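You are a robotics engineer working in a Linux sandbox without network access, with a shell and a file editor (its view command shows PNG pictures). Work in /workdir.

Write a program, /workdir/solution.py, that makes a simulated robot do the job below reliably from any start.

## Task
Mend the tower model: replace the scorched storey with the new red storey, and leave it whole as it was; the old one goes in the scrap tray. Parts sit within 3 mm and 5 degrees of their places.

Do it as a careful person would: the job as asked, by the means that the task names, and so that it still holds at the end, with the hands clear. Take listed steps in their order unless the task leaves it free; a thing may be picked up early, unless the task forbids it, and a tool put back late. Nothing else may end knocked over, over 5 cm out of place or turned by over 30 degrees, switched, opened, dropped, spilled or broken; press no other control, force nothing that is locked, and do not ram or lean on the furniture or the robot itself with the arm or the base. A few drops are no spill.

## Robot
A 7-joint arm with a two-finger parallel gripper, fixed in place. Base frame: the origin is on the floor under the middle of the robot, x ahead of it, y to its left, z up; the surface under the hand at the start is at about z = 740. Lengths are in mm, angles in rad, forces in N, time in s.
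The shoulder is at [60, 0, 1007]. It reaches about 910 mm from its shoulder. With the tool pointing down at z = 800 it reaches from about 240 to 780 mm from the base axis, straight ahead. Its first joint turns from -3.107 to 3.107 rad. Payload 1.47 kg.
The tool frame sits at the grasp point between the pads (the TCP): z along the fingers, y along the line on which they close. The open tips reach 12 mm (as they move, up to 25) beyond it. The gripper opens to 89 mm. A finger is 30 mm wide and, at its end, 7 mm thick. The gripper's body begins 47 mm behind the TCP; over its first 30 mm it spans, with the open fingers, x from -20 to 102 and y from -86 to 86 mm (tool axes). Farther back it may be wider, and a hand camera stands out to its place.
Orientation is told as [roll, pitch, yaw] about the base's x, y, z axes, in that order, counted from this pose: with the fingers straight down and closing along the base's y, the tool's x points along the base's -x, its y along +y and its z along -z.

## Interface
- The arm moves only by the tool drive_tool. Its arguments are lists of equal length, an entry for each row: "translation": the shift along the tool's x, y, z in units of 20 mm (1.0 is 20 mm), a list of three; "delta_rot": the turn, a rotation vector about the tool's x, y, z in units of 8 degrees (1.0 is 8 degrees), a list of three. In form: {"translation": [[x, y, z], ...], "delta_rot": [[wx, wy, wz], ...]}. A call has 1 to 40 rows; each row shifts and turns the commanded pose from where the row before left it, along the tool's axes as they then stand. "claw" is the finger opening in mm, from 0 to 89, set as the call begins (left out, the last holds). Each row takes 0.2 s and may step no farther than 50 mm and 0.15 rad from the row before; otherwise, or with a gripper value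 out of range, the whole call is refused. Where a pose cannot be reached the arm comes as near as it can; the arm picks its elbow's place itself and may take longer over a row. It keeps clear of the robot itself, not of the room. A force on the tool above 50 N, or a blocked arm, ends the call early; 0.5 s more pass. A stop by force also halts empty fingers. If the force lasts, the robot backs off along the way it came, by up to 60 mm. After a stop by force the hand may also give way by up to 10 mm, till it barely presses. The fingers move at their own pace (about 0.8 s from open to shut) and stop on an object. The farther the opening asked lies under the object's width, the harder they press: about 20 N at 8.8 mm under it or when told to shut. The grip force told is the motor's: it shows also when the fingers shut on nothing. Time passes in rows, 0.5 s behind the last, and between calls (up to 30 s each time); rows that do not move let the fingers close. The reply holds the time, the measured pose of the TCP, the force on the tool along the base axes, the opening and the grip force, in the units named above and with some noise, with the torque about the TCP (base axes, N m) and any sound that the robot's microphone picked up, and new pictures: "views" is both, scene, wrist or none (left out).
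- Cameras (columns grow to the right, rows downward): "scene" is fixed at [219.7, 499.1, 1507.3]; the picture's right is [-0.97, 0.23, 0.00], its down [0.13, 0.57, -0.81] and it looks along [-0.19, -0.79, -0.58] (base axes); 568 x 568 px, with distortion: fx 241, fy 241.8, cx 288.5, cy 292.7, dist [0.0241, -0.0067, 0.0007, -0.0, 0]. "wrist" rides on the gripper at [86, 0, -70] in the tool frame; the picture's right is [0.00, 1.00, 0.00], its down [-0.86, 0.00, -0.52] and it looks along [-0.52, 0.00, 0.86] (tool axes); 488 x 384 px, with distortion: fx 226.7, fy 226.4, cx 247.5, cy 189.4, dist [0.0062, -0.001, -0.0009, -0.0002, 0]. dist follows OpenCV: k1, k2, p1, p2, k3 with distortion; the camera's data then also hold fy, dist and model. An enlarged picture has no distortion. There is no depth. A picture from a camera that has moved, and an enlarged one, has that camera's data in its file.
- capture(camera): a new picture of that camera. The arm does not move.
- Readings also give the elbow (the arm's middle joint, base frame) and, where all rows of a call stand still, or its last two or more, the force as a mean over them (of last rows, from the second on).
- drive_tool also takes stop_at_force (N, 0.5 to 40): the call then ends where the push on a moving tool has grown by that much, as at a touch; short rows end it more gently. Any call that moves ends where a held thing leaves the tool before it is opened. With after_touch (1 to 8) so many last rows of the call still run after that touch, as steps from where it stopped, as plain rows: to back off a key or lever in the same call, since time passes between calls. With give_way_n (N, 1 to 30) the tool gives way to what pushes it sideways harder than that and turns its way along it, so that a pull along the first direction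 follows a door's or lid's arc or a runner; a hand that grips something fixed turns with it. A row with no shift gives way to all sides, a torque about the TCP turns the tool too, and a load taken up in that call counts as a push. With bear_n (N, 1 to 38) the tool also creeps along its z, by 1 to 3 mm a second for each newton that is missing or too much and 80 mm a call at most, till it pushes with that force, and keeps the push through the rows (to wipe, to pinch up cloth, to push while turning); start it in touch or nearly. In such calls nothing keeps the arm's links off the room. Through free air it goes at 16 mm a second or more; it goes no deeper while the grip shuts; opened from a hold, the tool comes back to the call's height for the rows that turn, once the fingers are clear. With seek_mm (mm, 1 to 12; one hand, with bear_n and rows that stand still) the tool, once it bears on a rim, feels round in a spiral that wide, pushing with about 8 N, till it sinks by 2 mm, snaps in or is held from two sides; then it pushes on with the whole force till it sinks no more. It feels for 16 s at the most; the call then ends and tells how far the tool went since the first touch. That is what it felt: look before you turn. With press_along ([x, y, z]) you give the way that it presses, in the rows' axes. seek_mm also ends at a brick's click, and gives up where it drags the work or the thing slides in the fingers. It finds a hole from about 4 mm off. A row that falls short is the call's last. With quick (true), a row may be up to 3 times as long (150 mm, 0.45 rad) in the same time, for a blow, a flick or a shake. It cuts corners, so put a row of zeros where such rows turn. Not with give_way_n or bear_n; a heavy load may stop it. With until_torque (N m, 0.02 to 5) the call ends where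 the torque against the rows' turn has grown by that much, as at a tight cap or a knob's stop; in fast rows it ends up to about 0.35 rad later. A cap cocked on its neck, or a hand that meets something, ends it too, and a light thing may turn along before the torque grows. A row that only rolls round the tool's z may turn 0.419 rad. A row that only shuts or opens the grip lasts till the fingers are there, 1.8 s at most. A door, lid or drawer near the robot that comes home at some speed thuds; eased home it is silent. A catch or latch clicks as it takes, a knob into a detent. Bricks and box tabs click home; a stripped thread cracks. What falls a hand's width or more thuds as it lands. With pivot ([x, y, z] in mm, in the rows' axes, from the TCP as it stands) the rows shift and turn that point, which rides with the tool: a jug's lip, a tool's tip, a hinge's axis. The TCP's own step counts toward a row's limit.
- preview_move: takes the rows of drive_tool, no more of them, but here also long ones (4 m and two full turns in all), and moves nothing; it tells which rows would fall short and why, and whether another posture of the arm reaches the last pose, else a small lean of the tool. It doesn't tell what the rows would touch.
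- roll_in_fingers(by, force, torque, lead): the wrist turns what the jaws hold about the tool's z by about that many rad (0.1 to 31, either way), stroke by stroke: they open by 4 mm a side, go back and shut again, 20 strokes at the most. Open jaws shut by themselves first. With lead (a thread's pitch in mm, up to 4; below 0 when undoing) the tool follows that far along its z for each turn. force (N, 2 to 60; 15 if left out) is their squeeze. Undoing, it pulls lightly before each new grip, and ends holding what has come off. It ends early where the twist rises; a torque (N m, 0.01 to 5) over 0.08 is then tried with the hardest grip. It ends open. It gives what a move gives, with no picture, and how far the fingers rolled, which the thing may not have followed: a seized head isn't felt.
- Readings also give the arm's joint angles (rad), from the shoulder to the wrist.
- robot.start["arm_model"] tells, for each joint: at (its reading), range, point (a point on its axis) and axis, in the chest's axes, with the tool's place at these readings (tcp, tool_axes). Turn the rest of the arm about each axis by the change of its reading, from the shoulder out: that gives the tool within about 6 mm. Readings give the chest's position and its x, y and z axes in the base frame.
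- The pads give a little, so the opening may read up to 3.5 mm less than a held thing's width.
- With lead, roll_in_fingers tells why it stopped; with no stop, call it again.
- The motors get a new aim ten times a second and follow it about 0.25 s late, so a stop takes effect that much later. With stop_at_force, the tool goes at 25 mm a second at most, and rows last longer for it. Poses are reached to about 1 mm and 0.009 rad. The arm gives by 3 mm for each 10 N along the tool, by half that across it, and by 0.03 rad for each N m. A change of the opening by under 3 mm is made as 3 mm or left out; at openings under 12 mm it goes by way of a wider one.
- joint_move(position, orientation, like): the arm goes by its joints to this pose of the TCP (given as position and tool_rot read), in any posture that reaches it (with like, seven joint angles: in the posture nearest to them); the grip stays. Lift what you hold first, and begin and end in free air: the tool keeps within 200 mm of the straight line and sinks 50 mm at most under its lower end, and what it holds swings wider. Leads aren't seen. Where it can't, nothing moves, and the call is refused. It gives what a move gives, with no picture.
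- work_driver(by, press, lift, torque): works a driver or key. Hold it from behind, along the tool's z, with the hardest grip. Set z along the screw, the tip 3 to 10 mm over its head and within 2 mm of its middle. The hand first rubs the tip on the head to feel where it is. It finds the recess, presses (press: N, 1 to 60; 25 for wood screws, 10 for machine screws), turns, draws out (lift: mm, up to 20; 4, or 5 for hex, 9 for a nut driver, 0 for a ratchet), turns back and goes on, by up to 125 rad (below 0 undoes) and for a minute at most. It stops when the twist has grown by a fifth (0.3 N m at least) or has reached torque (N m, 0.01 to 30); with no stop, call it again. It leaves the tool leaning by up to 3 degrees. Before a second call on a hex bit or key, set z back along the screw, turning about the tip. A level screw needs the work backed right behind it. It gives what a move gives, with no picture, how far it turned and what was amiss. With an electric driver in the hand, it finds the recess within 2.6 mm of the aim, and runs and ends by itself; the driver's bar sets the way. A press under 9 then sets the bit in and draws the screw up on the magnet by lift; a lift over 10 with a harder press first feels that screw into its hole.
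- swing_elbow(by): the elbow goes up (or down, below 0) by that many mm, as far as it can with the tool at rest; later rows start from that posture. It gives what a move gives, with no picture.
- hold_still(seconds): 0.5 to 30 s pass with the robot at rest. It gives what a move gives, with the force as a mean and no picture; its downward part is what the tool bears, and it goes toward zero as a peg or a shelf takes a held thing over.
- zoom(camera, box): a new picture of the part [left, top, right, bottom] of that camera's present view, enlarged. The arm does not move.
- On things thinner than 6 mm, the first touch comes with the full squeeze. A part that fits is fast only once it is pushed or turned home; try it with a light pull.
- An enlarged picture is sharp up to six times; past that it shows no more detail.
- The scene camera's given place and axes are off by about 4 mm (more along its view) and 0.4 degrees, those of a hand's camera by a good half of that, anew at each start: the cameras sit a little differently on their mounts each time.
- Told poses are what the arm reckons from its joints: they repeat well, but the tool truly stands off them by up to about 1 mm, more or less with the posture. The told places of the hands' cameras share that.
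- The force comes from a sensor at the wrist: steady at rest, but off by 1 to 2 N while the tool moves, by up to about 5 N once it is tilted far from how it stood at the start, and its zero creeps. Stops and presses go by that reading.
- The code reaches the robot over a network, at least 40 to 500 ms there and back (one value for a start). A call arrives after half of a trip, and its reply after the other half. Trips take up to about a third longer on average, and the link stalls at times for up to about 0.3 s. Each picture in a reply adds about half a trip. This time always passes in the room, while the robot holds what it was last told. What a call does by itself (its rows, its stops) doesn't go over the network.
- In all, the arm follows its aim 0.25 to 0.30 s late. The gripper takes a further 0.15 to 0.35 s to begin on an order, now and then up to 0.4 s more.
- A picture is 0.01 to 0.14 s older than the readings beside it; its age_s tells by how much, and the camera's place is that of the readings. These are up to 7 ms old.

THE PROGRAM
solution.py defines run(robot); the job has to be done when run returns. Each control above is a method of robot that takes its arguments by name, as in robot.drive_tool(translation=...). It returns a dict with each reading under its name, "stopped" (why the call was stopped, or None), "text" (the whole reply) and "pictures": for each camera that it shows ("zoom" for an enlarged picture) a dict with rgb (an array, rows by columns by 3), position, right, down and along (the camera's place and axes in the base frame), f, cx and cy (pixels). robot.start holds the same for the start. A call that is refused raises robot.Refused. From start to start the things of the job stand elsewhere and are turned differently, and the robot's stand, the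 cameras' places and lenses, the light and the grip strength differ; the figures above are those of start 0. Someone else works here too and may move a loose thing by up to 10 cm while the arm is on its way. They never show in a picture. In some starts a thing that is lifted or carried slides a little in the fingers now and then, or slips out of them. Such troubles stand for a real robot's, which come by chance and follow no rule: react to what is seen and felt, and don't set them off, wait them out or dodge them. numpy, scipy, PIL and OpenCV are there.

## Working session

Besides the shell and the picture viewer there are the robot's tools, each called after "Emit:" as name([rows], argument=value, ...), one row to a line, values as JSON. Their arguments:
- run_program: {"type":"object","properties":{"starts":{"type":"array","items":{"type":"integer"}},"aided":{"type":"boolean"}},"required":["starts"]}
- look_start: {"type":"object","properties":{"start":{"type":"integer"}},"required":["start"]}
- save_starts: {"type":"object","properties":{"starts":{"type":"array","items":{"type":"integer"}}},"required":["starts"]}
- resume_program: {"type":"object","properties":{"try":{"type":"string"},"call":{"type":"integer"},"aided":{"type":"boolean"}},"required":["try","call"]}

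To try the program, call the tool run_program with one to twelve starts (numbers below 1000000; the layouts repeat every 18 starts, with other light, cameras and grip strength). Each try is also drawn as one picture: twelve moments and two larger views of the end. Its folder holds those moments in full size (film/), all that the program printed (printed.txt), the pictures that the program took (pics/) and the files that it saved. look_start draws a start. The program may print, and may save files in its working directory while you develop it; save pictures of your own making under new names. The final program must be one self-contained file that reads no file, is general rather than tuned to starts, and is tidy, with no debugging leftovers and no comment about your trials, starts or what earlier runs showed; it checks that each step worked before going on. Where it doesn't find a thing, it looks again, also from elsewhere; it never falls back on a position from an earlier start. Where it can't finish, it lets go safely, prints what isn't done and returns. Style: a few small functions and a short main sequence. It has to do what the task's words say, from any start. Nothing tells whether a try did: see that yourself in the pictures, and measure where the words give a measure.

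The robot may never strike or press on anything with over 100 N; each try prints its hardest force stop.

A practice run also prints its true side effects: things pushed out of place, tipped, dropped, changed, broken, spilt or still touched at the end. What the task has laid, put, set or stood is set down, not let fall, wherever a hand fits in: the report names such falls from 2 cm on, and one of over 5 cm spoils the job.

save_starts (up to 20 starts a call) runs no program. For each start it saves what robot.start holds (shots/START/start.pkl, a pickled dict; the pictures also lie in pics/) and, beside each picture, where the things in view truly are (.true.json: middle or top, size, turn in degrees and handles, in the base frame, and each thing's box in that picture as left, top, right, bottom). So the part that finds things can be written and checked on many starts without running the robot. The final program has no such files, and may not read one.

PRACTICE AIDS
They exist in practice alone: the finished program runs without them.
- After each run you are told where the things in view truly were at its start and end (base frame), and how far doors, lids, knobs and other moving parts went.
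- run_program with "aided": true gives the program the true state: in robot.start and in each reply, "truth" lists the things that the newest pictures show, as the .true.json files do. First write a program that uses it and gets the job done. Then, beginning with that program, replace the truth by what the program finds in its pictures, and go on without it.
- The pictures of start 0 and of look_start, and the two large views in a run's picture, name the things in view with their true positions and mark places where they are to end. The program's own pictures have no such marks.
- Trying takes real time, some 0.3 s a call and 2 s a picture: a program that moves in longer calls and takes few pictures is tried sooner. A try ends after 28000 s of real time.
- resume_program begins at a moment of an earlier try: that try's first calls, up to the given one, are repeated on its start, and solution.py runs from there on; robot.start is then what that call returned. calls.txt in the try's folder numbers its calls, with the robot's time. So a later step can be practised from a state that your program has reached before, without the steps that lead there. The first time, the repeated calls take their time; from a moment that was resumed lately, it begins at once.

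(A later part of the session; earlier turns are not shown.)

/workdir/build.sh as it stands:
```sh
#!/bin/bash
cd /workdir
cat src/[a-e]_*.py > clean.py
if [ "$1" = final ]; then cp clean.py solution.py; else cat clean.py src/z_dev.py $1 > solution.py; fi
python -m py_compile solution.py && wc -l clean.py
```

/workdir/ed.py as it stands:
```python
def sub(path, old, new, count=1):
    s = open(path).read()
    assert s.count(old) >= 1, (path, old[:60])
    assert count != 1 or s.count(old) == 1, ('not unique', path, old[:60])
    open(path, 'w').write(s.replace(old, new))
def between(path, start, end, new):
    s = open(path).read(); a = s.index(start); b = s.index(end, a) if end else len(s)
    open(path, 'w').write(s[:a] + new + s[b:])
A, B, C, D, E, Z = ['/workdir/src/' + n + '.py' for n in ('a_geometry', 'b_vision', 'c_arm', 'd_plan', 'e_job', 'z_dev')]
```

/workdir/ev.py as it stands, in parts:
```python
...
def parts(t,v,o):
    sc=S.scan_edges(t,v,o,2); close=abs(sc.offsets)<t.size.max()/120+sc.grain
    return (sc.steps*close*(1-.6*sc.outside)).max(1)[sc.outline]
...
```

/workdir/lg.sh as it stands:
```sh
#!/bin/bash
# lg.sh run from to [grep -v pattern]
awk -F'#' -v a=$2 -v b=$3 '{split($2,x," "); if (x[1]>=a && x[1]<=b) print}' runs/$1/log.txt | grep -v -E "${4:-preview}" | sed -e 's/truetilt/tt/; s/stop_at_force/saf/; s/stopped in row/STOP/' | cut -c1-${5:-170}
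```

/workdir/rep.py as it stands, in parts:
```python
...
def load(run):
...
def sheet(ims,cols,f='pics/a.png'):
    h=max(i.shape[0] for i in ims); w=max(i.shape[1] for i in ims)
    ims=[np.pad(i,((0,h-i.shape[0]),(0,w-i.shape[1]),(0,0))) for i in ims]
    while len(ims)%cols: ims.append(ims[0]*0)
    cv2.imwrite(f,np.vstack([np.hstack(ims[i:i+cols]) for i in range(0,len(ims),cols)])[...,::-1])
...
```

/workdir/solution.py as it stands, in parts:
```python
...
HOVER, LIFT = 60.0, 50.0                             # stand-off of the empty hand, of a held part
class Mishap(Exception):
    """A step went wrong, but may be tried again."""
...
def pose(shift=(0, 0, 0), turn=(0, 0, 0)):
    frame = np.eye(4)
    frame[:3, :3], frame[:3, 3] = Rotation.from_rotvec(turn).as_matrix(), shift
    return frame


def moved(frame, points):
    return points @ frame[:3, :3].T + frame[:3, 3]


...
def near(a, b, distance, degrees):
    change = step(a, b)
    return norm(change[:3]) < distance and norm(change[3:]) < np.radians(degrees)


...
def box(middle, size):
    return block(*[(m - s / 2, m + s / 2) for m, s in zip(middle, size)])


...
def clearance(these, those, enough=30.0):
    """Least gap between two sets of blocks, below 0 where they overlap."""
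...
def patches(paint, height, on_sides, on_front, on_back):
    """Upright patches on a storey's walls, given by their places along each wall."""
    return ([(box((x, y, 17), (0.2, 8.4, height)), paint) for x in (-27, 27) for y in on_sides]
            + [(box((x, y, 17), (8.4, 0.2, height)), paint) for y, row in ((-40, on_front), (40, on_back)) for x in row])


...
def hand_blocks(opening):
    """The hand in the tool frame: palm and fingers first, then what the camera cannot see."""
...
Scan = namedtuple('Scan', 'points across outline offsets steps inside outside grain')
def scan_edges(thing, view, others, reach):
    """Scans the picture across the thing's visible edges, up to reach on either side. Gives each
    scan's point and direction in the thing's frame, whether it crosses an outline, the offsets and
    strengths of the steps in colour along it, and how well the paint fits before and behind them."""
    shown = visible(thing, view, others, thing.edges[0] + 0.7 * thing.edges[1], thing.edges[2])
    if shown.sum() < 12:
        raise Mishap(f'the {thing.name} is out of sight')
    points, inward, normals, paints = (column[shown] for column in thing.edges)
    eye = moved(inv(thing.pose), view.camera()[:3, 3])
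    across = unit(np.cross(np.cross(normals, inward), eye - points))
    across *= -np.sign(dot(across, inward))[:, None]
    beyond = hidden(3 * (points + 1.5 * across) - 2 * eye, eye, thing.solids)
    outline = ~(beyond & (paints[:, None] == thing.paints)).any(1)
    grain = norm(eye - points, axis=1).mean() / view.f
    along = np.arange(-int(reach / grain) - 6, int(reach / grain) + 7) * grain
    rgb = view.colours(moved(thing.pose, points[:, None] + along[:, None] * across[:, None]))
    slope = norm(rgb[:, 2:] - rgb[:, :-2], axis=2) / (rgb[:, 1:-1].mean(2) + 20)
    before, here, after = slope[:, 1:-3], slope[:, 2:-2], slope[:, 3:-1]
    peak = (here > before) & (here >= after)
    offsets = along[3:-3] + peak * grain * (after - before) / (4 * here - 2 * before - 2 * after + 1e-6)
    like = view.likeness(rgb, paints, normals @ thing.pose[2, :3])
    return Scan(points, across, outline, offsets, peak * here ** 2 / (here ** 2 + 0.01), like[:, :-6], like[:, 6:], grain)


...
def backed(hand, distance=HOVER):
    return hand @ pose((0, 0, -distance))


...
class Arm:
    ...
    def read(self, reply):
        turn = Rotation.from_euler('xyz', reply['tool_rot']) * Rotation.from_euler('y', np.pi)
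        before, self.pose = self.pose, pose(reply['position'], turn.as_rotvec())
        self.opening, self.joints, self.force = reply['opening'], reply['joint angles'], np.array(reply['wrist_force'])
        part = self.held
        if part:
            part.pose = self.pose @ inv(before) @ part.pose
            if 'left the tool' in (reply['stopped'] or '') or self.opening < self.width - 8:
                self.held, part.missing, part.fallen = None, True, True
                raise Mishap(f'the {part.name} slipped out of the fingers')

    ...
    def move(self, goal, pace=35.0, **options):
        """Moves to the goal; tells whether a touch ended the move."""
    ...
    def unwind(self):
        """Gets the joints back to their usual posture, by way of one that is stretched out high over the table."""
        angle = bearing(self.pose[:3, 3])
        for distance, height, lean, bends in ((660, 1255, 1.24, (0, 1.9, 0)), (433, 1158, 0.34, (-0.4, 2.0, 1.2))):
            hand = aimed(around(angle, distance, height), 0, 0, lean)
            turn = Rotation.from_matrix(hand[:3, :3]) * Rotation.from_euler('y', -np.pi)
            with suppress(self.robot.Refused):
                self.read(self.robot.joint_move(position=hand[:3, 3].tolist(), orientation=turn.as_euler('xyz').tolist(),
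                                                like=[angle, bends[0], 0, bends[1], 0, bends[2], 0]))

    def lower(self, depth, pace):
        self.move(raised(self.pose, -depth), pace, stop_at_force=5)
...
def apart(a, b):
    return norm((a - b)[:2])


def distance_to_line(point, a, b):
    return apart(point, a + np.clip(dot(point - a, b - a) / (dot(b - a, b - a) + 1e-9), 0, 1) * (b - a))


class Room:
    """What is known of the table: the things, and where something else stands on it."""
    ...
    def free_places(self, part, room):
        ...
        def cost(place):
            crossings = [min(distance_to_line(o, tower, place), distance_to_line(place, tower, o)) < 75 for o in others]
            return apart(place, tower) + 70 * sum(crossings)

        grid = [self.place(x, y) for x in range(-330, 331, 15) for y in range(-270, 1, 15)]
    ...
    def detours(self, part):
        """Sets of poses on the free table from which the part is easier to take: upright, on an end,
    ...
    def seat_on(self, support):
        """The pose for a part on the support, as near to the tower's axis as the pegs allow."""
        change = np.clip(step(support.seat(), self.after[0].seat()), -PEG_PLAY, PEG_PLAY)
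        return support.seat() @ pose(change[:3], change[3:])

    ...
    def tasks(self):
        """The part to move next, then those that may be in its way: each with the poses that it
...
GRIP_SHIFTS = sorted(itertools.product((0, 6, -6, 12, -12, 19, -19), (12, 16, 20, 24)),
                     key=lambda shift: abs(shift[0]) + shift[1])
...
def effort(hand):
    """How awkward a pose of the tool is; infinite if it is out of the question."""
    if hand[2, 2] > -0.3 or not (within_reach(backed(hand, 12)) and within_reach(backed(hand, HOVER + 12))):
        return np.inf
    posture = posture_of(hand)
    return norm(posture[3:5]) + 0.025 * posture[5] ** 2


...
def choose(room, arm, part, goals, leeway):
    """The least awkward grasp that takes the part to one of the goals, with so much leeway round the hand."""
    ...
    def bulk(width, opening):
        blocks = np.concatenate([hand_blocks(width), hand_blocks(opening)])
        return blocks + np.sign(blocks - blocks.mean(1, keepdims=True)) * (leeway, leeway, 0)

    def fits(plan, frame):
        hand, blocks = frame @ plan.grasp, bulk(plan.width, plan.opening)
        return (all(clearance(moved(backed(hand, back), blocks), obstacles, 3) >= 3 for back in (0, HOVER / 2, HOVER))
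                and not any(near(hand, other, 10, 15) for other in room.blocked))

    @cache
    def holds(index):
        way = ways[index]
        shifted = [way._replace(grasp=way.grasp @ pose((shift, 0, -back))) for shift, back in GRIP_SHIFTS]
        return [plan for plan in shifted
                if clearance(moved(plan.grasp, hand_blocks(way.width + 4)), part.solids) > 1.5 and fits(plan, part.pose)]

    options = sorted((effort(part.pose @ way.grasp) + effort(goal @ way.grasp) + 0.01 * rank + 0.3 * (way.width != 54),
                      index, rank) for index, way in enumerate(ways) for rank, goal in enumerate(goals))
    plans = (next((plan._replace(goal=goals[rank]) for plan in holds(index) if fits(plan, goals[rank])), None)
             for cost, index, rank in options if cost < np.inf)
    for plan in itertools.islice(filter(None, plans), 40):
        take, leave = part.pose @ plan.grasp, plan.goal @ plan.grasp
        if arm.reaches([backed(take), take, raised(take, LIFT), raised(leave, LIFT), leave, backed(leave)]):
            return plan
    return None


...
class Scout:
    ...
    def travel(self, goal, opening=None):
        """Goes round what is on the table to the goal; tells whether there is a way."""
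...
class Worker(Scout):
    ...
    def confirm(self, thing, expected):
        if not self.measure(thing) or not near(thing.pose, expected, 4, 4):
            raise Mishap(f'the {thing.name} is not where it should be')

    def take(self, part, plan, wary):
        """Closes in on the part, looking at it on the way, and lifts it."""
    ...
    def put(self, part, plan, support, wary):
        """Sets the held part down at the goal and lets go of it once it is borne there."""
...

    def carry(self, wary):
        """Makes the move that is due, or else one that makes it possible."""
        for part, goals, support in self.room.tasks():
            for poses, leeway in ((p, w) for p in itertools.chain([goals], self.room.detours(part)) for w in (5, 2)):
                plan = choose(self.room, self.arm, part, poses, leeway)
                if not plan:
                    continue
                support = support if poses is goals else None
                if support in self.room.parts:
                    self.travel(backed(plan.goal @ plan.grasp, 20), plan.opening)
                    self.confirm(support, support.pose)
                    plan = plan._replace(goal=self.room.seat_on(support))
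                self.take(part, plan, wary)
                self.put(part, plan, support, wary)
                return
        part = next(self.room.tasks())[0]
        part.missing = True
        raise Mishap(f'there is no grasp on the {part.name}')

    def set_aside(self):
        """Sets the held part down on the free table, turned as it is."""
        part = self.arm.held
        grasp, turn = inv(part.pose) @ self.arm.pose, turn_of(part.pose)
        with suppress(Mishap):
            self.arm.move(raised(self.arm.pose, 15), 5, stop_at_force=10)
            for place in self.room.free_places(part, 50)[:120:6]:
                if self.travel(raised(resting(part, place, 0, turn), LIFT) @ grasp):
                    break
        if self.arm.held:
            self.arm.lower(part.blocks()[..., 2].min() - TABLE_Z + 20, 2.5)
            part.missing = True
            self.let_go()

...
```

```bash
cd /workdir && python - <<'EOF'
from ed import *
sub(A,'''    return ([(box((x, y, 17), (0.2, 8.4, height)), paint) for x in (-27, 27) for y in on_sides]
            + [(box((x, y, 17), (8.4, 0.2, height)), paint) for y, row in ((-40, on_front), (40, on_back)) for x in row])
''','''    sides = [box((x, y, 17), (0.2, 8.4, height)) for x in (-27, 27) for y in on_sides]
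    ends = [box((x, y, 17), (8.4, 0.2, height)) for y, row in ((-40, on_front), (40, on_back)) for x in row]
    return [(patch, paint) for patch in sides + ends]
''')
sub(B,'''    return Scan(points, across, outline, offsets, peak * here ** 2 / (here ** 2 + 0.01), like[:, :-6], like[:, 6:], grain)
''','''    steps = peak * here ** 2 / (here ** 2 + 0.01)
    return Scan(points, across, outline, offsets, steps, like[:, :-6], like[:, 6:], grain)
''')
sub(C,'''        self.opening, self.joints, self.force = reply['opening'], reply['joint angles'], np.array(reply['wrist_force'])
''','''        self.opening, self.joints = reply['opening'], reply['joint angles']
        self.force = np.array(reply['wrist_force'])
''')
sub(C,'''                self.read(self.robot.joint_move(position=hand[:3, 3].tolist(), orientation=turn.as_euler('xyz').tolist(),
                                                like=[angle, bends[0], 0, bends[1], 0, bends[2], 0]))
''','''                self.read(self.robot.joint_move(
                    position=hand[:3, 3].tolist(), orientation=turn.as_euler('xyz').tolist(),
                    like=[angle, bends[0], 0, bends[1], 0, bends[2], 0]))
''')
sub(D,'''            crossings = [min(distance_to_line(o, tower, place), distance_to_line(place, tower, o)) < 75 for o in others]
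            return apart(place, tower) + 70 * sum(crossings)
''','''            gaps = [min(distance_to_line(o, tower, place), distance_to_line(place, tower, o)) for o in others]
            return apart(place, tower) + 70 * sum(gap < 75 for gap in gaps)
''')
between(D,'    def fits(plan, frame):','    for plan in itertools.islice','''    def fits(plan, frame):
        hand, blocks = frame @ plan.grasp, bulk(plan.width, plan.opening)
        gaps = (clearance(moved(backed(hand, back), blocks), obstacles, 3) for back in (0, HOVER / 2, HOVER))
        return all(gap >= 3 for gap in gaps) and not any(near(hand, other, 10, 15) for other in room.blocked)

    @cache
    def holds(index):
        way, blocks = ways[index], hand_blocks(ways[index].width + 4)
        shifted = [way._replace(grasp=way.grasp @ pose((shift, 0, -back))) for shift, back in GRIP_SHIFTS]
        return [plan for plan in shifted
                if clearance(moved(plan.grasp, blocks), part.solids) > 1.5 and fits(plan, part.pose)]

    def cost(way, goal):
        return effort(part.pose @ way.grasp) + effort(goal @ way.grasp) + 0.3 * (way.width != part.size[0])

    options = sorted((cost(way, goal) + 0.01 * rank, index, rank)
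                     for index, way in enumerate(ways) for rank, goal in enumerate(goals))
    plans = (next((plan._replace(goal=goals[rank]) for plan in holds(index) if fits(plan, goals[rank])), None)
             for total, index, rank in options if total < np.inf)
''')
between(E,'    def carry(self, wary):','    def set_aside','''    def next_move(self):
        """The move that is due, or else one that makes it possible: part, plan and support."""
        for part, goals, support in self.room.tasks():
            for poses in itertools.chain([goals], self.room.detours(part)):
                plan = choose(self.room, self.arm, part, poses, 5) or choose(self.room, self.arm, part, poses, 2)
                if plan:
                    return part, plan, support if poses is goals else None
        part = next(self.room.tasks())[0]
        part.missing = True
        raise Mishap(f'there is no grasp on the {part.name}')

    def carry(self, wary):
        """Makes the next move. A storey that is to bear the part is measured first."""
        part, plan, support = self.next_move()
        if support in self.room.parts:
            self.travel(backed(plan.goal @ plan.grasp, 20), plan.opening)
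            self.confirm(support, support.pose)
            plan = plan._replace(goal=self.room.seat_on(support))
        self.take(part, plan, wary)
        self.put(part, plan, support, wary)

''')
EOF
./build.sh final; awk 'length>116 {print FILENAME":"FNR": "$0}' solution.py; python - <<'EOF'
import solution as S
print([ (t.name,t.size) for t in S.Room().parts][-2:], S.Room().parts[3].size[0]==54)
EOF
```

```text
1145 clean.py
[('white storey', array([54., 80., 31.])), ('roof', array([54., 88., 40.]))] True
```

Emit:
run_program(starts=[100,101,102,103,104,105,106,107,108,109])

```text
start 100: the program ran to its end; ended at 388 s after 337 calls; force stops 0; side effects: none; picture: runs/021_start100/film.png
truly, at the start (base frame, mm): grey storey middle [499.0, -357.0, 775.0], turned -135.0 degrees; red storey middle [651.0, -244.0, 759.0], turned 99.0 degrees; cream storey middle [495.0, -354.0, 837.0], turned -135.0 degrees; yellow storey middle [499.0, -357.0, 868.0], turned -135.0 degrees; blue storey middle [495.0, -354.0, 899.0], turned -135.0 degrees; white storey middle [499.0, -357.0, 930.0], turned -135.0 degrees; model roof middle [498.0, -357.0, 964.0], turned -135.0 degrees; scorched storey middle [499.0, -357.0, 806.0], turned -135.0 degrees; scrap tray top [304.0, -629.0, 744.0], turned -135.0 degrees
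truly, at the end (base frame, mm): grey storey middle [499.0, -357.0, 775.0], turned -135.0 degrees; red storey middle [499.0, -357.0, 806.0], turned -135.0 degrees; cream storey middle [496.0, -353.0, 837.0], turned -135.0 degrees; yellow storey middle [499.0, -357.0, 868.0], turned -135.0 degrees; blue storey middle [495.0, -353.0, 899.0], turned -135.0 degrees; white storey middle [498.0, -357.0, 930.0], turned -135.0 degrees; model roof middle [498.0, -357.0, 964.0], turned -135.0 degrees; scorched storey middle [300.0, -627.0, 763.0], turned 165.0 degrees; scrap tray top [304.0, -629.0, 744.0], turned -135.0 degrees; tower baseboard middle [499.0, -357.0, 752.0], turned -135.0 degrees
The tower is mended.

start 101: the program ran to its end; ended at 512 s after 336 calls; force stops 0; side effects: none; picture: runs/021_start101/film.png
truly, at the start (base frame, mm): grey storey middle [569.0, -357.0, 775.0], turned -135.0 degrees; red storey middle [620.0, -163.0, 759.0], turned 74.0 degrees; cream storey middle [566.0, -354.0, 837.0], turned -135.0 degrees; yellow storey middle [569.0, -357.0, 868.0], turned -135.0 degrees; blue storey middle [566.0, -354.0, 899.0], turned -135.0 degrees; white storey middle [569.0, -357.0, 930.0], turned -135.0 degrees; model roof middle [569.0, -357.0, 964.0], turned -135.0 degrees; scorched storey middle [569.0, -357.0, 806.0], turned -135.0 degrees; scrap tray top [375.0, -629.0, 744.0], turned -135.0 degrees
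truly, at the end (base frame, mm): grey storey middle [570.0, -357.0, 775.0], turned -135.0 degrees; red storey middle [571.0, -356.0, 806.0], turned -135.0 degrees; cream storey middle [567.0, -353.0, 837.0], turned -135.0 degrees; yellow storey middle [570.0, -357.0, 868.0], turned -135.0 degrees; blue storey middle [567.0, -353.0, 899.0], turned -135.0 degrees; white storey middle [570.0, -357.0, 930.0], turned -135.0 degrees; model roof middle [570.0, -357.0, 964.0], turned -135.0 degrees; scorched storey middle [376.0, -631.0, 763.0], turned -135.0 degrees; scrap tray top [375.0, -629.0, 744.0], turned -135.0 degrees; tower baseboard middle [570.0, -357.0, 752.0], turned -135.0 degrees
The tower is mended.

start 102: the program ran to its end; ended at 407 s after 377 calls; force stops 0; side effects: none; picture: runs/021_start102/film.png
truly, at the start (base frame, mm): grey storey middle [569.0, -428.0, 775.0], turned -135.0 degrees; red storey middle [613.0, -269.0, 759.0], turned -161.0 degrees; cream storey middle [566.0, -424.0, 837.0], turned -135.0 degrees; yellow storey middle [569.0, -428.0, 868.0], turned -135.0 degrees; blue storey middle [566.0, -424.0, 899.0], turned -135.0 degrees; white storey middle [569.0, -428.0, 930.0], turned -135.0 degrees; model roof middle [569.0, -428.0, 964.0], turned -135.0 degrees; scorched storey middle [569.0, -428.0, 806.0], turned -135.0 degrees; scrap tray top [375.0, -700.0, 744.0], turned -135.0 degrees
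truly, at the end (base frame, mm): grey storey middle [569.0, -428.0, 775.0], turned -135.0 degrees; red storey middle [568.0, -428.0, 806.0], turned -135.0 degrees; cream storey middle [564.0, -425.0, 837.0], turned -135.0 degrees; yellow storey middle [568.0, -429.0, 868.0], turned -135.0 degrees; blue storey middle [565.0, -425.0, 899.0], turned -135.0 degrees; white storey middle [568.0, -428.0, 930.0], turned -135.0 degrees; model roof middle [568.0, -428.0, 964.0], turned -135.0 degrees; scorched storey middle [372.0, -697.0, 763.0], turned -135.0 degrees; scrap tray top [375.0, -700.0, 744.0], turned -135.0 degrees; tower baseboard middle [569.0, -428.0, 752.0], turned -135.0 degrees
the yellow storey slipped out of the fingers; trying again
the yellow storey slipped out of the fingers; trying again
The tower is mended.

start 103: the program ran to its end; ended at 468 s after 358 calls; force stops 0; side effects: none; picture: runs/021_start103/film.png
truly, at the start (base frame, mm): grey storey middle [499.0, -357.0, 775.0], turned -135.0 degrees; red storey middle [382.0, -181.0, 759.0], turned 32.0 degrees; cream storey middle [495.0, -354.0, 837.0], turned -135.0 degrees; yellow storey middle [499.0, -357.0, 868.0], turned -135.0 degrees; blue storey middle [495.0, -354.0, 899.0], turned -135.0 degrees; white storey middle [499.0, -357.0, 930.0], turned -135.0 degrees; model roof middle [498.0, -357.0, 964.0], turned -135.0 degrees; scorched storey middle [499.0, -357.0, 806.0], turned -135.0 degrees; scrap tray top [304.0, -629.0, 744.0], turned -135.0 degrees
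truly, at the end (base frame, mm): grey storey middle [499.0, -356.0, 775.0], turned -135.0 degrees; red storey middle [499.0, -357.0, 806.0], turned -135.0 degrees; cream storey middle [495.0, -353.0, 837.0], turned -135.0 degrees; yellow storey middle [498.0, -357.0, 868.0], turned -135.0 degrees; blue storey middle [495.0, -353.0, 899.0], turned -135.0 degrees; white storey middle [499.0, -357.0, 930.0], turned -135.0 degrees; model roof middle [499.0, -356.0, 964.0], turned -135.0 degrees; scorched storey middle [303.0, -630.0, 763.0], turned 165.0 degrees; scrap tray top [304.0, -629.0, 744.0], turned -135.0 degrees; tower baseboard middle [499.0, -357.0, 752.0], turned -135.0 degrees
The tower is mended.

start 104: the program ran to its end; ended at 417 s after 336 calls; force stops 0; side effects: none; picture: runs/021_start104/film.png
truly, at the start (base frame, mm): grey storey middle [499.0, -357.0, 775.0], turned -135.0 degrees; red storey middle [611.0, -252.0, 759.0], turned 17.0 degrees; cream storey middle [495.0, -354.0, 837.0], turned -135.0 degrees; yellow storey middle [499.0, -357.0, 868.0], turned -135.0 degrees; blue storey middle [495.0, -354.0, 899.0], turned -135.0 degrees; white storey middle [499.0, -357.0, 930.0], turned -135.0 degrees; model roof middle [498.0, -357.0, 964.0], turned -135.0 degrees; scorched storey middle [499.0, -357.0, 806.0], turned -135.0 degrees; scrap tray top [304.0, -629.0, 744.0], turned -135.0 degrees
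truly, at the end (base frame, mm): grey storey middle [499.0, -357.0, 775.0], turned -135.0 degrees; red storey middle [499.0, -357.0, 806.0], turned -135.0 degrees; cream storey middle [496.0, -353.0, 837.0], turned -135.0 degrees; yellow storey middle [499.0, -357.0, 868.0], turned -135.0 degrees; blue storey middle [496.0, -354.0, 899.0], turned -135.0 degrees; white storey middle [499.0, -357.0, 930.0], turned -135.0 degrees; model roof middle [499.0, -357.0, 964.0], turned -135.0 degrees; scorched storey middle [303.0, -629.0, 763.0], turned -135.0 degrees; scrap tray top [304.0, -629.0, 744.0], turned -135.0 degrees; tower baseboard middle [499.0, -357.0, 752.0], turned -135.0 degrees
The tower is mended.

start 105: the program ran to its end; ended at 431 s after 338 calls; force stops 0; side effects: none; picture: runs/021_start105/film.png
truly, at the start (base frame, mm): grey storey middle [534.0, -463.0, 775.0], turned -135.0 degrees; red storey middle [621.0, -195.0, 759.0], turned 123.0 degrees; cream storey middle [530.0, -460.0, 837.0], turned -135.0 degrees; yellow storey middle [534.0, -463.0, 868.0], turned -135.0 degrees; blue storey middle [530.0, -460.0, 899.0], turned -135.0 degrees; white storey middle [534.0, -463.0, 930.0], turned -135.0 degrees; model roof middle [534.0, -463.0, 964.0], turned -135.0 degrees; scorched storey middle [534.0, -463.0, 806.0], turned -135.0 degrees; scrap tray top [339.0, -735.0, 744.0], turned -135.0 degrees
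truly, at the end (base frame, mm): grey storey middle [534.0, -463.0, 775.0], turned -135.0 degrees; red storey middle [534.0, -463.0, 806.0], turned -135.0 degrees; cream storey middle [530.0, -460.0, 837.0], turned -135.0 degrees; yellow storey middle [534.0, -463.0, 868.0], turned -135.0 degrees; blue storey middle [530.0, -460.0, 899.0], turned -135.0 degrees; white storey middle [534.0, -464.0, 930.0], turned -135.0 degrees; model roof middle [533.0, -464.0, 964.0], turned -135.0 degrees; scorched storey middle [338.0, -735.0, 763.0], turned -135.0 degrees; scrap tray top [339.0, -735.0, 744.0], turned -135.0 degrees; tower baseboard middle [534.0, -463.0, 752.0], turned -135.0 degrees
The tower is mended.

start 106: the program ran to its end; ended at 524 s after 344 calls; force stops 0; side effects: none; picture: runs/021_start106/film.png
truly, at the start (base frame, mm): grey storey middle [534.0, -322.0, 775.0], turned -135.0 degrees; red storey middle [669.0, -245.0, 759.0], turned -155.0 degrees; cream storey middle [530.0, -318.0, 837.0], turned -135.0 degrees; yellow storey middle [534.0, -322.0, 868.0], turned -135.0 degrees; blue storey middle [530.0, -318.0, 899.0], turned -135.0 degrees; white storey middle [534.0, -322.0, 930.0], turned -135.0 degrees; model roof middle [534.0, -322.0, 964.0], turned -135.0 degrees; scorched storey middle [534.0, -322.0, 806.0], turned -135.0 degrees; scrap tray top [339.0, -594.0, 744.0], turned -135.0 degrees
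truly, at the end (base frame, mm): grey storey middle [534.0, -322.0, 775.0], turned -135.0 degrees; red storey middle [534.0, -322.0, 806.0], turned -135.0 degrees; cream storey middle [531.0, -318.0, 837.0], turned -135.0 degrees; yellow storey middle [535.0, -322.0, 868.0], turned -135.0 degrees; blue storey middle [531.0, -319.0, 899.0], turned -135.0 degrees; white storey middle [534.0, -322.0, 930.0], turned -135.0 degrees; model roof middle [535.0, -322.0, 964.0], turned -135.0 degrees; scorched storey middle [341.0, -595.0, 763.0], turned -165.0 degrees; scrap tray top [339.0, -594.0, 744.0], turned -135.0 degrees; tower baseboard middle [534.0, -322.0, 752.0], turned -135.0 degrees
The tower is mended.

start 107: the program ran to its end; ended at 723 s after 831 calls; force stops 0; side effects: none; picture: runs/021_start107/film.png
truly, at the start (base frame, mm): grey storey middle [569.0, -428.0, 775.0], turned -135.0 degrees; red storey middle [529.0, -259.0, 759.0], turned -128.0 degrees; cream storey middle [566.0, -424.0, 837.0], turned -135.0 degrees; yellow storey middle [569.0, -428.0, 868.0], turned -135.0 degrees; blue storey middle [566.0, -424.0, 899.0], turned -135.0 degrees; white storey middle [569.0, -428.0, 930.0], turned -135.0 degrees; model roof middle [569.0, -428.0, 964.0], turned -135.0 degrees; scorched storey middle [569.0, -428.0, 806.0], turned -135.0 degrees; scrap tray top [375.0, -700.0, 744.0], turned -135.0 degrees
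truly, at the end (base frame, mm): grey storey middle [569.0, -428.0, 775.0], turned -135.0 degrees; red storey middle [569.0, -428.0, 806.0], turned -135.0 degrees; cream storey middle [566.0, -424.0, 837.0], turned -135.0 degrees; yellow storey middle [569.0, -428.0, 868.0], turned -136.0 degrees; blue storey middle [565.0, -425.0, 899.0], turned -135.0 degrees; white storey middle [569.0, -428.0, 930.0], turned -135.0 degrees; model roof middle [569.0, -428.0, 964.0], turned -135.0 degrees; scorched storey middle [373.0, -699.0, 763.0], turned -165.0 degrees; scrap tray top [375.0, -700.0, 744.0], turned -135.0 degrees; tower baseboard middle [569.0, -428.0, 752.0], turned -135.0 degrees
the yellow storey slipped out of the fingers; trying again
the arm fell short; trying again
the red storey slipped out of the fingers; trying again
the yellow storey slipped out of the fingers; trying again
the arm fell short; trying again
the yellow storey is not where it should be; trying again
the arm fell short; trying again
The tower is mended.

start 108: the program ran to its end; ended at 412 s after 345 calls; force stops 0; side effects: none; picture: runs/021_start108/film.png
truly, at the start (base frame, mm): grey storey middle [534.0, -463.0, 775.0], turned -135.0 degrees; red storey middle [607.0, -264.0, 759.0], turned -27.0 degrees; cream storey middle [530.0, -460.0, 837.0], turned -135.0 degrees; yellow storey middle [534.0, -463.0, 868.0], turned -135.0 degrees; blue storey middle [530.0, -460.0, 899.0], turned -135.0 degrees; white storey middle [534.0, -463.0, 930.0], turned -135.0 degrees; model roof middle [534.0, -463.0, 964.0], turned -135.0 degrees; scorched storey middle [534.0, -463.0, 806.0], turned -135.0 degrees; scrap tray top [339.0, -735.0, 744.0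], turned -135.0 degrees
truly, at the end (base frame, mm): grey storey middle [533.0, -464.0, 775.0], turned -135.0 degrees; red storey middle [533.0, -464.0, 806.0], turned -135.0 degrees; cream storey middle [529.0, -460.0, 837.0], turned -135.0 degrees; yellow storey middle [532.0, -463.0, 868.0], turned -135.0 degrees; blue storey middle [529.0, -460.0, 899.0], turned -135.0 degrees; white storey middle [533.0, -463.0, 930.0], turned -135.0 degrees; model roof middle [532.0, -463.0, 964.0], turned -135.0 degrees; scorched storey middle [338.0, -735.0, 763.0], turned -135.0 degrees; scrap tray top [339.0, -735.0, 744.0], turned -135.0 degrees; tower baseboard middle [533.0, -464.0, 752.0], turned -135.0 degrees
The tower is mended.

start 109: the program ran to its end; ended at 381 s after 345 calls; force stops 0; side effects: none; picture: runs/021_start109/film.png
truly, at the start (base frame, mm): grey storey middle [463.0, -392.0, 775.0], turned -135.0 degrees; red storey middle [567.0, -214.0, 759.0], turned 147.0 degrees; cream storey middle [460.0, -389.0, 837.0], turned -135.0 degrees; yellow storey middle [463.0, -392.0, 868.0], turned -135.0 degrees; blue storey middle [460.0, -389.0, 899.0], turned -135.0 degrees; white storey middle [463.0, -392.0, 930.0], turned -135.0 degrees; model roof middle [463.0, -392.0, 964.0], turned -135.0 degrees; scorched storey middle [463.0, -392.0, 806.0], turned -135.0 degrees; scrap tray top [269.0, -665.0, 744.0], turned -135.0 degrees
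truly, at the end (base frame, mm): grey storey middle [464.0, -392.0, 775.0], turned -135.0 degrees; red storey middle [464.0, -392.0, 806.0], turned -135.0 degrees; cream storey middle [461.0, -388.0, 837.0], turned -135.0 degrees; yellow storey middle [465.0, -392.0, 868.0], turned -135.0 degrees; blue storey middle [461.0, -388.0, 899.0], turned -135.0 degrees; white storey middle [464.0, -392.0, 930.0], turned -135.0 degrees; model roof middle [464.0, -392.0, 964.0], turned -135.0 degrees; scorched storey middle [268.0, -664.0, 763.0], turned -135.0 degrees; scrap tray top [269.0, -665.0, 744.0], turned -135.0 degrees; tower baseboard middle [464.0, -392.0, 752.0], turned -135.0 degrees
The tower is mended.
```

View /workdir/runs/021_start107/film.png

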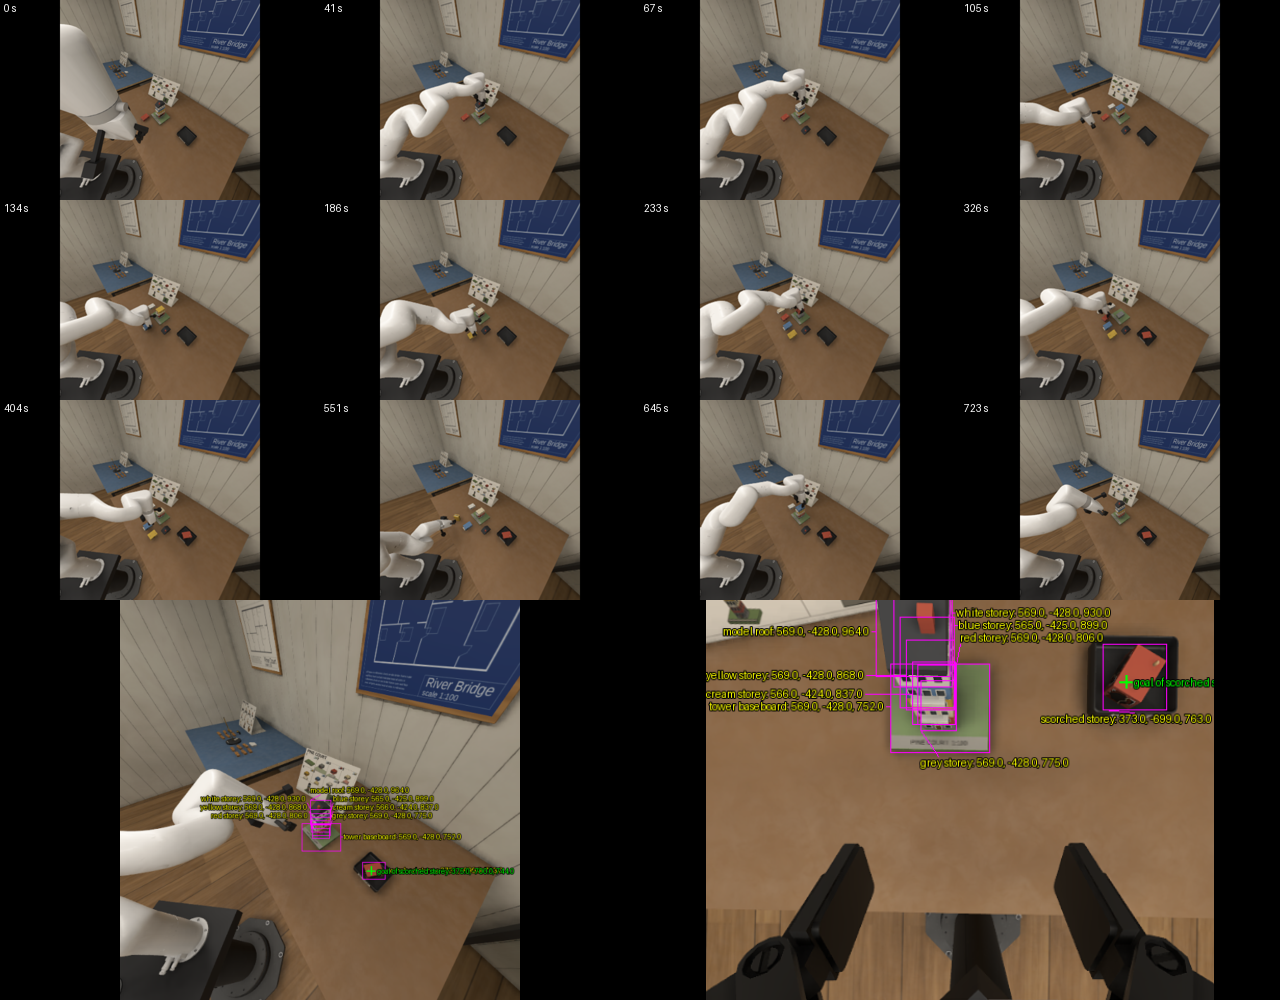

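```bash
cd /workdir && cp solution.py final_021.py && ./build.sh
```

```text
1145 clean.py
```

Emit:
run_program(starts=[107,108], aided=true)

```text
start 107: the program ran to its end; ended at 439 s after 366 calls; force stops 0; side effects: none; picture: runs/022_start107/film.png
truly, at the start (base frame, mm): grey storey middle [569.0, -428.0, 775.0], turned -135.0 degrees; red storey middle [529.0, -259.0, 759.0], turned -128.0 degrees; cream storey middle [566.0, -424.0, 837.0], turned -135.0 degrees; yellow storey middle [569.0, -428.0, 868.0], turned -135.0 degrees; blue storey middle [566.0, -424.0, 899.0], turned -135.0 degrees; white storey middle [569.0, -428.0, 930.0], turned -135.0 degrees; model roof middle [569.0, -428.0, 964.0], turned -135.0 degrees; scorched storey middle [569.0, -428.0, 806.0], turned -135.0 degrees; scrap tray top [375.0, -700.0, 744.0], turned -135.0 degrees
truly, at the end (base frame, mm): grey storey middle [569.0, -428.0, 775.0], turned -135.0 degrees; red storey middle [569.0, -428.0, 806.0], turned -135.0 degrees; cream storey middle [566.0, -424.0, 837.0], turned -135.0 degrees; yellow storey middle [569.0, -428.0, 868.0], turned -135.0 degrees; blue storey middle [565.0, -425.0, 899.0], turned -135.0 degrees; white storey middle [569.0, -428.0, 930.0], turned -135.0 degrees; model roof middle [569.0, -428.0, 964.0], turned -135.0 degrees; scorched storey middle [373.0, -700.0, 763.0], turned -135.0 degrees; scrap tray top [375.0, -700.0, 744.0], turned -135.0 degrees; tower baseboard middle [569.0, -428.0, 752.0], turned -135.0 degrees
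the arm fell short; trying again
The tower is mended.
t=439 calls=366 cpu=13

start 108: the program ran to its end; ended at 415 s after 350 calls; force stops 0; side effects: none; picture: runs/022_start108/film.png
truly, at the start (base frame, mm): grey storey middle [534.0, -463.0, 775.0], turned -135.0 degrees; red storey middle [607.0, -264.0, 759.0], turned -27.0 degrees; cream storey middle [530.0, -460.0, 837.0], turned -135.0 degrees; yellow storey middle [534.0, -463.0, 868.0], turned -135.0 degrees; blue storey middle [530.0, -460.0, 899.0], turned -135.0 degrees; white storey middle [534.0, -463.0, 930.0], turned -135.0 degrees; model roof middle [534.0, -463.0, 964.0], turned -135.0 degrees; scorched storey middle [534.0, -463.0, 806.0], turned -135.0 degrees; scrap tray top [339.0, -735.0, 744.0], turned -135.0 degrees
truly, at the end (base frame, mm): grey storey middle [534.0, -464.0, 775.0], turned -135.0 degrees; red storey middle [533.0, -464.0, 806.0], turned -135.0 degrees; cream storey middle [530.0, -460.0, 837.0], turned -135.0 degrees; yellow storey middle [534.0, -463.0, 868.0], turned -135.0 degrees; blue storey middle [530.0, -460.0, 899.0], turned -135.0 degrees; white storey middle [533.0, -463.0, 930.0], turned -135.0 degrees; model roof middle [533.0, -463.0, 964.0], turned -135.0 degrees; scorched storey middle [338.0, -736.0, 763.0], turned -165.0 degrees; scrap tray top [339.0, -735.0, 744.0], turned -135.0 degrees; tower baseboard middle [534.0, -463.0, 752.0], turned -135.0 degrees
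the blue storey is not where it should be; trying again
The tower is mended.
t=415 calls=350 cpu=12
```

```bash
cd /workdir && grep -B7 -A8 "carry raised" runs/022_start107/log.txt | cut -c1-260; echo; awk '{print $4}' runs/021_start107/calls.txt | uniq -c | awk '$1>6' | head -20; awk '{print $1,$2,$4}' runs/021_start107/calls.txt | awk '$3=="joint_move"'; ls runs/021_start107; ls runs/021_start107/pics | wc -l
```

```text
 427.1 #359 best_fit roof n=6 ok [0.92 0.98 0.33] [568.8 -429.3 961.9] yaw -134.9 tilt 0.3 ERR [-0.4 -1.3 -1.1] 0.1 truetilt 0 (0.1s)
 428.8 #360    drive 2 {'stop_at_force': 6} [569.4, -429.1, 1003.4] [0.0, -0.004, 2.361] F [-0.2, 0.0, -1.0] op 54.0 j [-0.7 0.8 -0.0 0.7 0.0 1.6 0.1] el 1169  
 432.1 #361    drive 15 {'stop_at_force': 5} [569.4, -429.4, 990.9] [0.0, -0.005, 2.36] F [-0.1, 0.0, 0.1] op 54.0 j [-0.7 0.8 -0.0 0.8 0.0 1.5 0.1] el 1175 stopped in row 13: the force on the tool changed by as much as was asked; the commanded pose now lies o
 432.1 #361 release roof [0.7 -0.8 202.5] yaw 0.2 tilt 0.2
 433.5 #362    drive 1 {'claw': 65.0} [569.4, -429.4, 990.9] [0.0, -0.005, 2.36] F [-0.1, -0.2, -0.4] op 65.2 j [-0.7 0.8 -0.0 0.8 0.0 1.5 0.1] el 1175  
 435.1 #363    drive 5 {} [569.1, -428.5, 1028.6] [0.0, -0.003, 2.36] F [-0.1, 0.0, -0.8] op 65.2 j [-0.7 0.9 -0.0 0.5 0.0 1.8 0.1] el 1138  ['out of reach, approached as far as the arm can']
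 435.1 #363 put raised Mishap('the arm fell short')
 435.1 #363 carry raised Mishap('the arm fell short')
 436.3 #364    drive 10 {'stop_at_force': 15} [568.0, -427.3, 1033.4] [0.0, -0.002, 2.359] F [-0.2, 0.0, -0.4] op 65.2 j [-0.7 0.9 -0.0 0.4 0.0 1.8 0.1] el 1135  ['out of reach, approached as far as the arm can']
 436.3 #365 route ['[397 -321 1063]'] (0.0s)
 439.0 #366    drive 6 {'claw': 89.0} [396.8, -321.7, 1062.7] [0.0, 0.553, 2.381] F [0.6, -0.1, -0.5] op 88.8 j [-0.7 -0.4 -0.1 2.4 -0.0 0.6 0.0] el 1295  

      8 preview_move
      9 preview_move
    281 preview_move
     60 preview_move
      8 preview_move
      8 preview_move
682 531.2 joint_move
683 533.7 joint_move
697 560.2 joint_move
698 563.4 joint_move
calls.txt
film
film.png
pics
printed.txt
solution.py
286
```

```bash
cd /workdir && ./lg.sh 022_start107 17 36 'best_fit' 250; ./lg.sh 022_start107 340 360 'best_fit' 250; grep -l "out of reach" runs/0[12]*/log.txt | xargs grep -c "out of reach"
```

```text
  26.2 #17 spot ('scrap tray', True) (0.4s)
  26.2 #19 spot ('red storey', True) (0.4s)
  26.2 #20 choose roof 20 goals lee 5 -> ('[0.0 0.0 32.0]', 54.0, '[-0.00 -0.00 -0.09]', '[0.00 0.00 0.18]', '[165.0 -60.0 0.0] yaw -0.0 tilt 0.1') (0.1s)
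  26.2 #21 route ['[569 -430 1033]'] (0.0s)
  33.2 #22    drive 8 {'claw': 72.5} [567.6, -430.1, 1032.9] [-0.005, 0.001, 2.351] F [-0.1, 0.0, 0.2] op 72.8 j [-0.7 0.9 0.1 0.4 -0.1 1.8 0.1] el 1136  
  35.5 #25    drive 4 {'saf': 6} [570.7, -429.4, 1018.0] [-0.005, 0.003, 2.351] F [-0.1, -0.2, 0.1] op 72.8 j [-0.8 0.9 0.2 0.6 -0.1 1.6 0.1] el 1160  
  36.5 #26    drive 1 {'saf': 6} [569.8, -429.6, 1017.5] [-0.005, 0.003, 2.351] F [0.0, -0.1, -0.1] op 72.8 j [-0.8 0.8 0.2 0.7 -0.1 1.6 0.1] el 1164  
  39.6 #28    drive 10 {'saf': 6} [568.7, -428.6, 973.0] [-0.005, 0.003, 2.351] F [0.1, -0.1, -0.2] op 72.8 j [-0.8 0.8 0.2 0.9 -0.1 1.4 0.1] el 1184  
  41.0 #30    drive 1 {'saf': 6} [569.3, -428.6, 972.7] [0.009, -0.007, 2.351] F [-0.1, -0.2, 0.2] op 72.8 j [-0.8 0.8 0.2 0.9 -0.1 1.5 0.1] el 1178  
  43.2 #31    drive 1 {'claw': 0.0} [569.7, -428.5, 972.7] [0.014, -0.012, 2.353] F [0.2, -0.1, 0.1] op 54.0 j [-0.8 0.8 0.1 0.9 -0.1 1.5 0.1] el 1176  
  46.3 #32    drive 11 {'saf': 10} [568.6, -428.7, 1022.9] [0.014, -0.011, 2.353] F [0.1, -0.1, -0.7] op 54.0 j [-0.7 0.9 0.1 0.5 -0.1 1.7 0.1] el 1139  
  46.3 #33 route ['[410 -504 1023]', '[410 -504 821]'] (0.0s)
  48.5 #34    drive 6 {} [411.3, -503.3, 1021.4] [-0.007, 0.002, 2.353] F [0.3, 0.2, -1.1] op 54.0 j [-1.0 0.5 0.1 1.2 -0.0 1.4 -0.1] el 1238  
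  50.5 #35    drive 6 {} [409.1, -504.6, 821.3] [0.002, 0.001, 2.358] F [0.3, -0.2, -0.6] op 54.0 j [-1.0 0.6 0.1 1.6 -0.1 0.9 -0.1] el 1211  
 404.6 #341 route ['[411 -504 994]', '[411 -504 831]'] (0.0s)
 407.2 #342    drive 6 {'claw': 72.5} [410.5, -504.1, 995.3] [0.005, -0.005, 2.363] F [-0.1, -0.2, 0.1] op 72.4 j [-0.9 0.5 -0.1 1.3 0.0 1.4 -0.2] el 1238  
 409.0 #343    drive 5 {'claw': 72.5} [410.9, -504.5, 830.4] [-0.002, -0.005, 2.353] F [-0.2, -0.2, 0.0] op 72.4 j [-0.9 0.6 -0.1 1.6 0.0 1.0 -0.2] el 1212  
 411.1 #346    drive 3 {'saf': 6} [410.5, -504.0, 816.3] [-0.002, -0.003, 2.355] F [-0.2, 0.0, -0.4] op 72.4 j [-0.9 0.7 -0.1 1.6 0.0 0.9 -0.2] el 1208  
 414.2 #348    drive 10 {'saf': 6} [410.3, -504.2, 771.4] [-0.002, -0.005, 2.353] F [-0.1, 0.0, -0.3] op 72.4 j [-0.9 0.7 -0.1 1.6 0.1 0.8 -0.2] el 1191  
 415.6 #350    drive 1 {'saf': 6} [410.6, -504.3, 771.8] [0.005, -0.009, 2.361] F [-0.1, -0.1, -0.4] op 72.4 j [-0.9 0.7 -0.1 1.6 0.0 0.8 -0.2] el 1191  
 417.7 #351    drive 1 {'claw': 0.0} [410.4, -504.2, 771.8] [0.007, -0.011, 2.361] F [-0.1, -0.1, -0.4] op 54.0 j [-0.9 0.7 -0.1 1.6 0.0 0.8 -0.2] el 1191  
 420.7 #352    drive 11 {'saf': 10} [410.5, -504.4, 820.6] [0.005, -0.01, 2.361] F [0.0, -0.1, -1.1] op 54.0 j [-0.9 0.6 -0.0 1.6 0.0 0.9 -0.2] el 1209  
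 420.7 #353 route ['[410 -504 1024]', '[569 -429 1024]'] (0.0s)
 423.1 #354    drive 6 {} [411.5, -504.5, 1024.5] [0.005, -0.01, 2.361] F [-0.1, -0.1, -0.8] op 54.0 j [-0.9 0.5 -0.1 1.2 0.0 1.5 -0.2] el 1234  
 425.0 #355    drive 5 {} [568.9, -429.4, 1022.2] [0.0, -0.004, 2.36] F [-0.1, -0.1, -1.4] op 54.0 j [-0.7 0.9 -0.0 0.6 0.0 1.7 0.1] el 1152  
 427.1 #358    drive 3 {'saf': 6} [569.8, -429.3, 1011.5] [0.0, -0.004, 2.361] F [0.0, 0.1, -0.9] op 54.0 j [-0.7 0.8 -0.0 0.7 0.0 1.6 0.1] el 1163  
 427.1 #358 SLID roof [-0.7 0.8 16.9 0.2 0.2 0.2]
 428.8 #360    drive 2 {'saf': 6} [569.4, -429.1, 1003.4] [0.0, -0.004, 2.361] F [-0.2, 0.0, -1.0] op 54.0 j [-0.7 0.8 -0.0 0.7 0.0 1.6 0.1] el 1169  
runs/011_start6/log.txt:8
runs/012_start0/log.txt:9
runs/013_start0/log.txt:1
runs/015_start12/log.txt:3
runs/016_start10/log.txt:15
runs/016_start14/log.txt:1
runs/019_start14/log.txt:1
runs/020_start13/log.txt:1
runs/022_start107/log.txt:2
```

```bash
cd /workdir && ls runs/021_start107/pics | head -4; awk '{print $1,$2,$4}' runs/021_start107/calls.txt | awk '{if($3!=p){printf "%s@%s:%s ",$1,$2,substr($3,1,1)}; p=$3}' | tr ' ' '\n' | awk -F@ '$1>85 && $1<130 || $1>300 && $1<740' | tr '\n' ' '; ls runs/021_start107/film
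```

```text
000_scene.json
000_scene.png
000_wrist.json
000_wrist.png
87@104.7:d 89@107.5:z 91@109.4:d 92@109.6:z 93@112.3:d 94@112.5:z 95@114.8:d 97@118.1:p 98@120.2:d 100@122.0:z 102@125.6:d 106@129.6:z 107@131.0:d 111@137.1:z 112@138.1:p 114@139.9:d 116@142.1:z 118@144.2:d 119@144.4:z 120@147.1:d 121@147.3:z 122@149.6:d 125@155.8:z 127@157.5:p 129@159.2:d 302@383.9:d 303@384.2:z 304@384.6:p 305@386.9:d 307@388.3:z 309@390.4:d 310@390.6:z 311@393.5:d 312@393.7:z 313@395.8:d 315@399.1:p 316@401.0:d 318@404.0:z 320@406.4:p 322@409.7:d 323@409.9:z 324@411.6:d 326@412.8:z 327@415.7:d 328@416.0:z 329@418.2:d 331@421.5:p 333@425.6:d 336@430.7:p 617@499.7:d 621@509.2:p 681@527.2:d 682@531.2:j 684@533.9:z 686@534.7:p 688@538.7:d 689@539.0:z 690@539.3:p 691@546.3:d 693@548.2:z 694@551.1:d 695@551.4:p 696@557.3:d 697@560.2:j 699@563.6:p 700@565.8:d 701@566.0:z 703@567.2:p 705@570.7:d 706@570.9:z 707@571.2:p 708@576.8:d 709@577.0:z 710@578.7:d 711@579.0:z 712@581.7:d 713@581.9:z 714@583.0:d 717@588.5:p 718@589.9:d 720@595.1:z 721@597.2:d 723@598.5:z 724@599.8:d 728@606.4:z 729@606.9:p 731@610.0:d 732@610.2:z 733@610.6:p 734@612.7:d 736@614.3:z 738@616.2:d 739@616.4:z 00_0s.png
01_41s.png
02_67s.png
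03_105s.png
04_134s.png
05_186s.png
06_233s.png
07_326s.png
08_404s.png
09_551s.png
10_645s.png
11_723s.png
```

```bash
cd /workdir && cat > /tmp/t.py <<'EOF'
import sys,glob,json,cv2,numpy as np
sys.path.insert(0,'/workdir')
from rep import sheet
run=sys.argv[1]
ns=[int(l.split()[0]) for l in open(run+'/calls.txt') if l.split()[-1]=='zoom']
files=sorted(glob.glob(f'{run}/pics/*_zoom.png'),key=lambda f:int(f.split('/')[-1].split('_')[0]))
print(len(ns),len(files))
ims=[]
for n,f in zip(ns,files):
    if int(sys.argv[2])<=n<=int(sys.argv[3]):
        j=json.load(open(f[:-4]+'.json')); im=cv2.resize(cv2.imread(f)[...,::-1],None,fx=.62,fy=.62,interpolation=cv2.INTER_AREA)
        im=(255*(im/255.)**.75).astype(np.uint8)
        cv2.putText(im,f"#{n} {np.round(j['position']).astype(int)} {np.round(j['along'],1)}",(2,12),0,.38,(255,255,0),1); ims.append(im)
sheet(ims,6)
EOF
python /tmp/t.py runs/021_start107 326 721
```

```text
141 141
```

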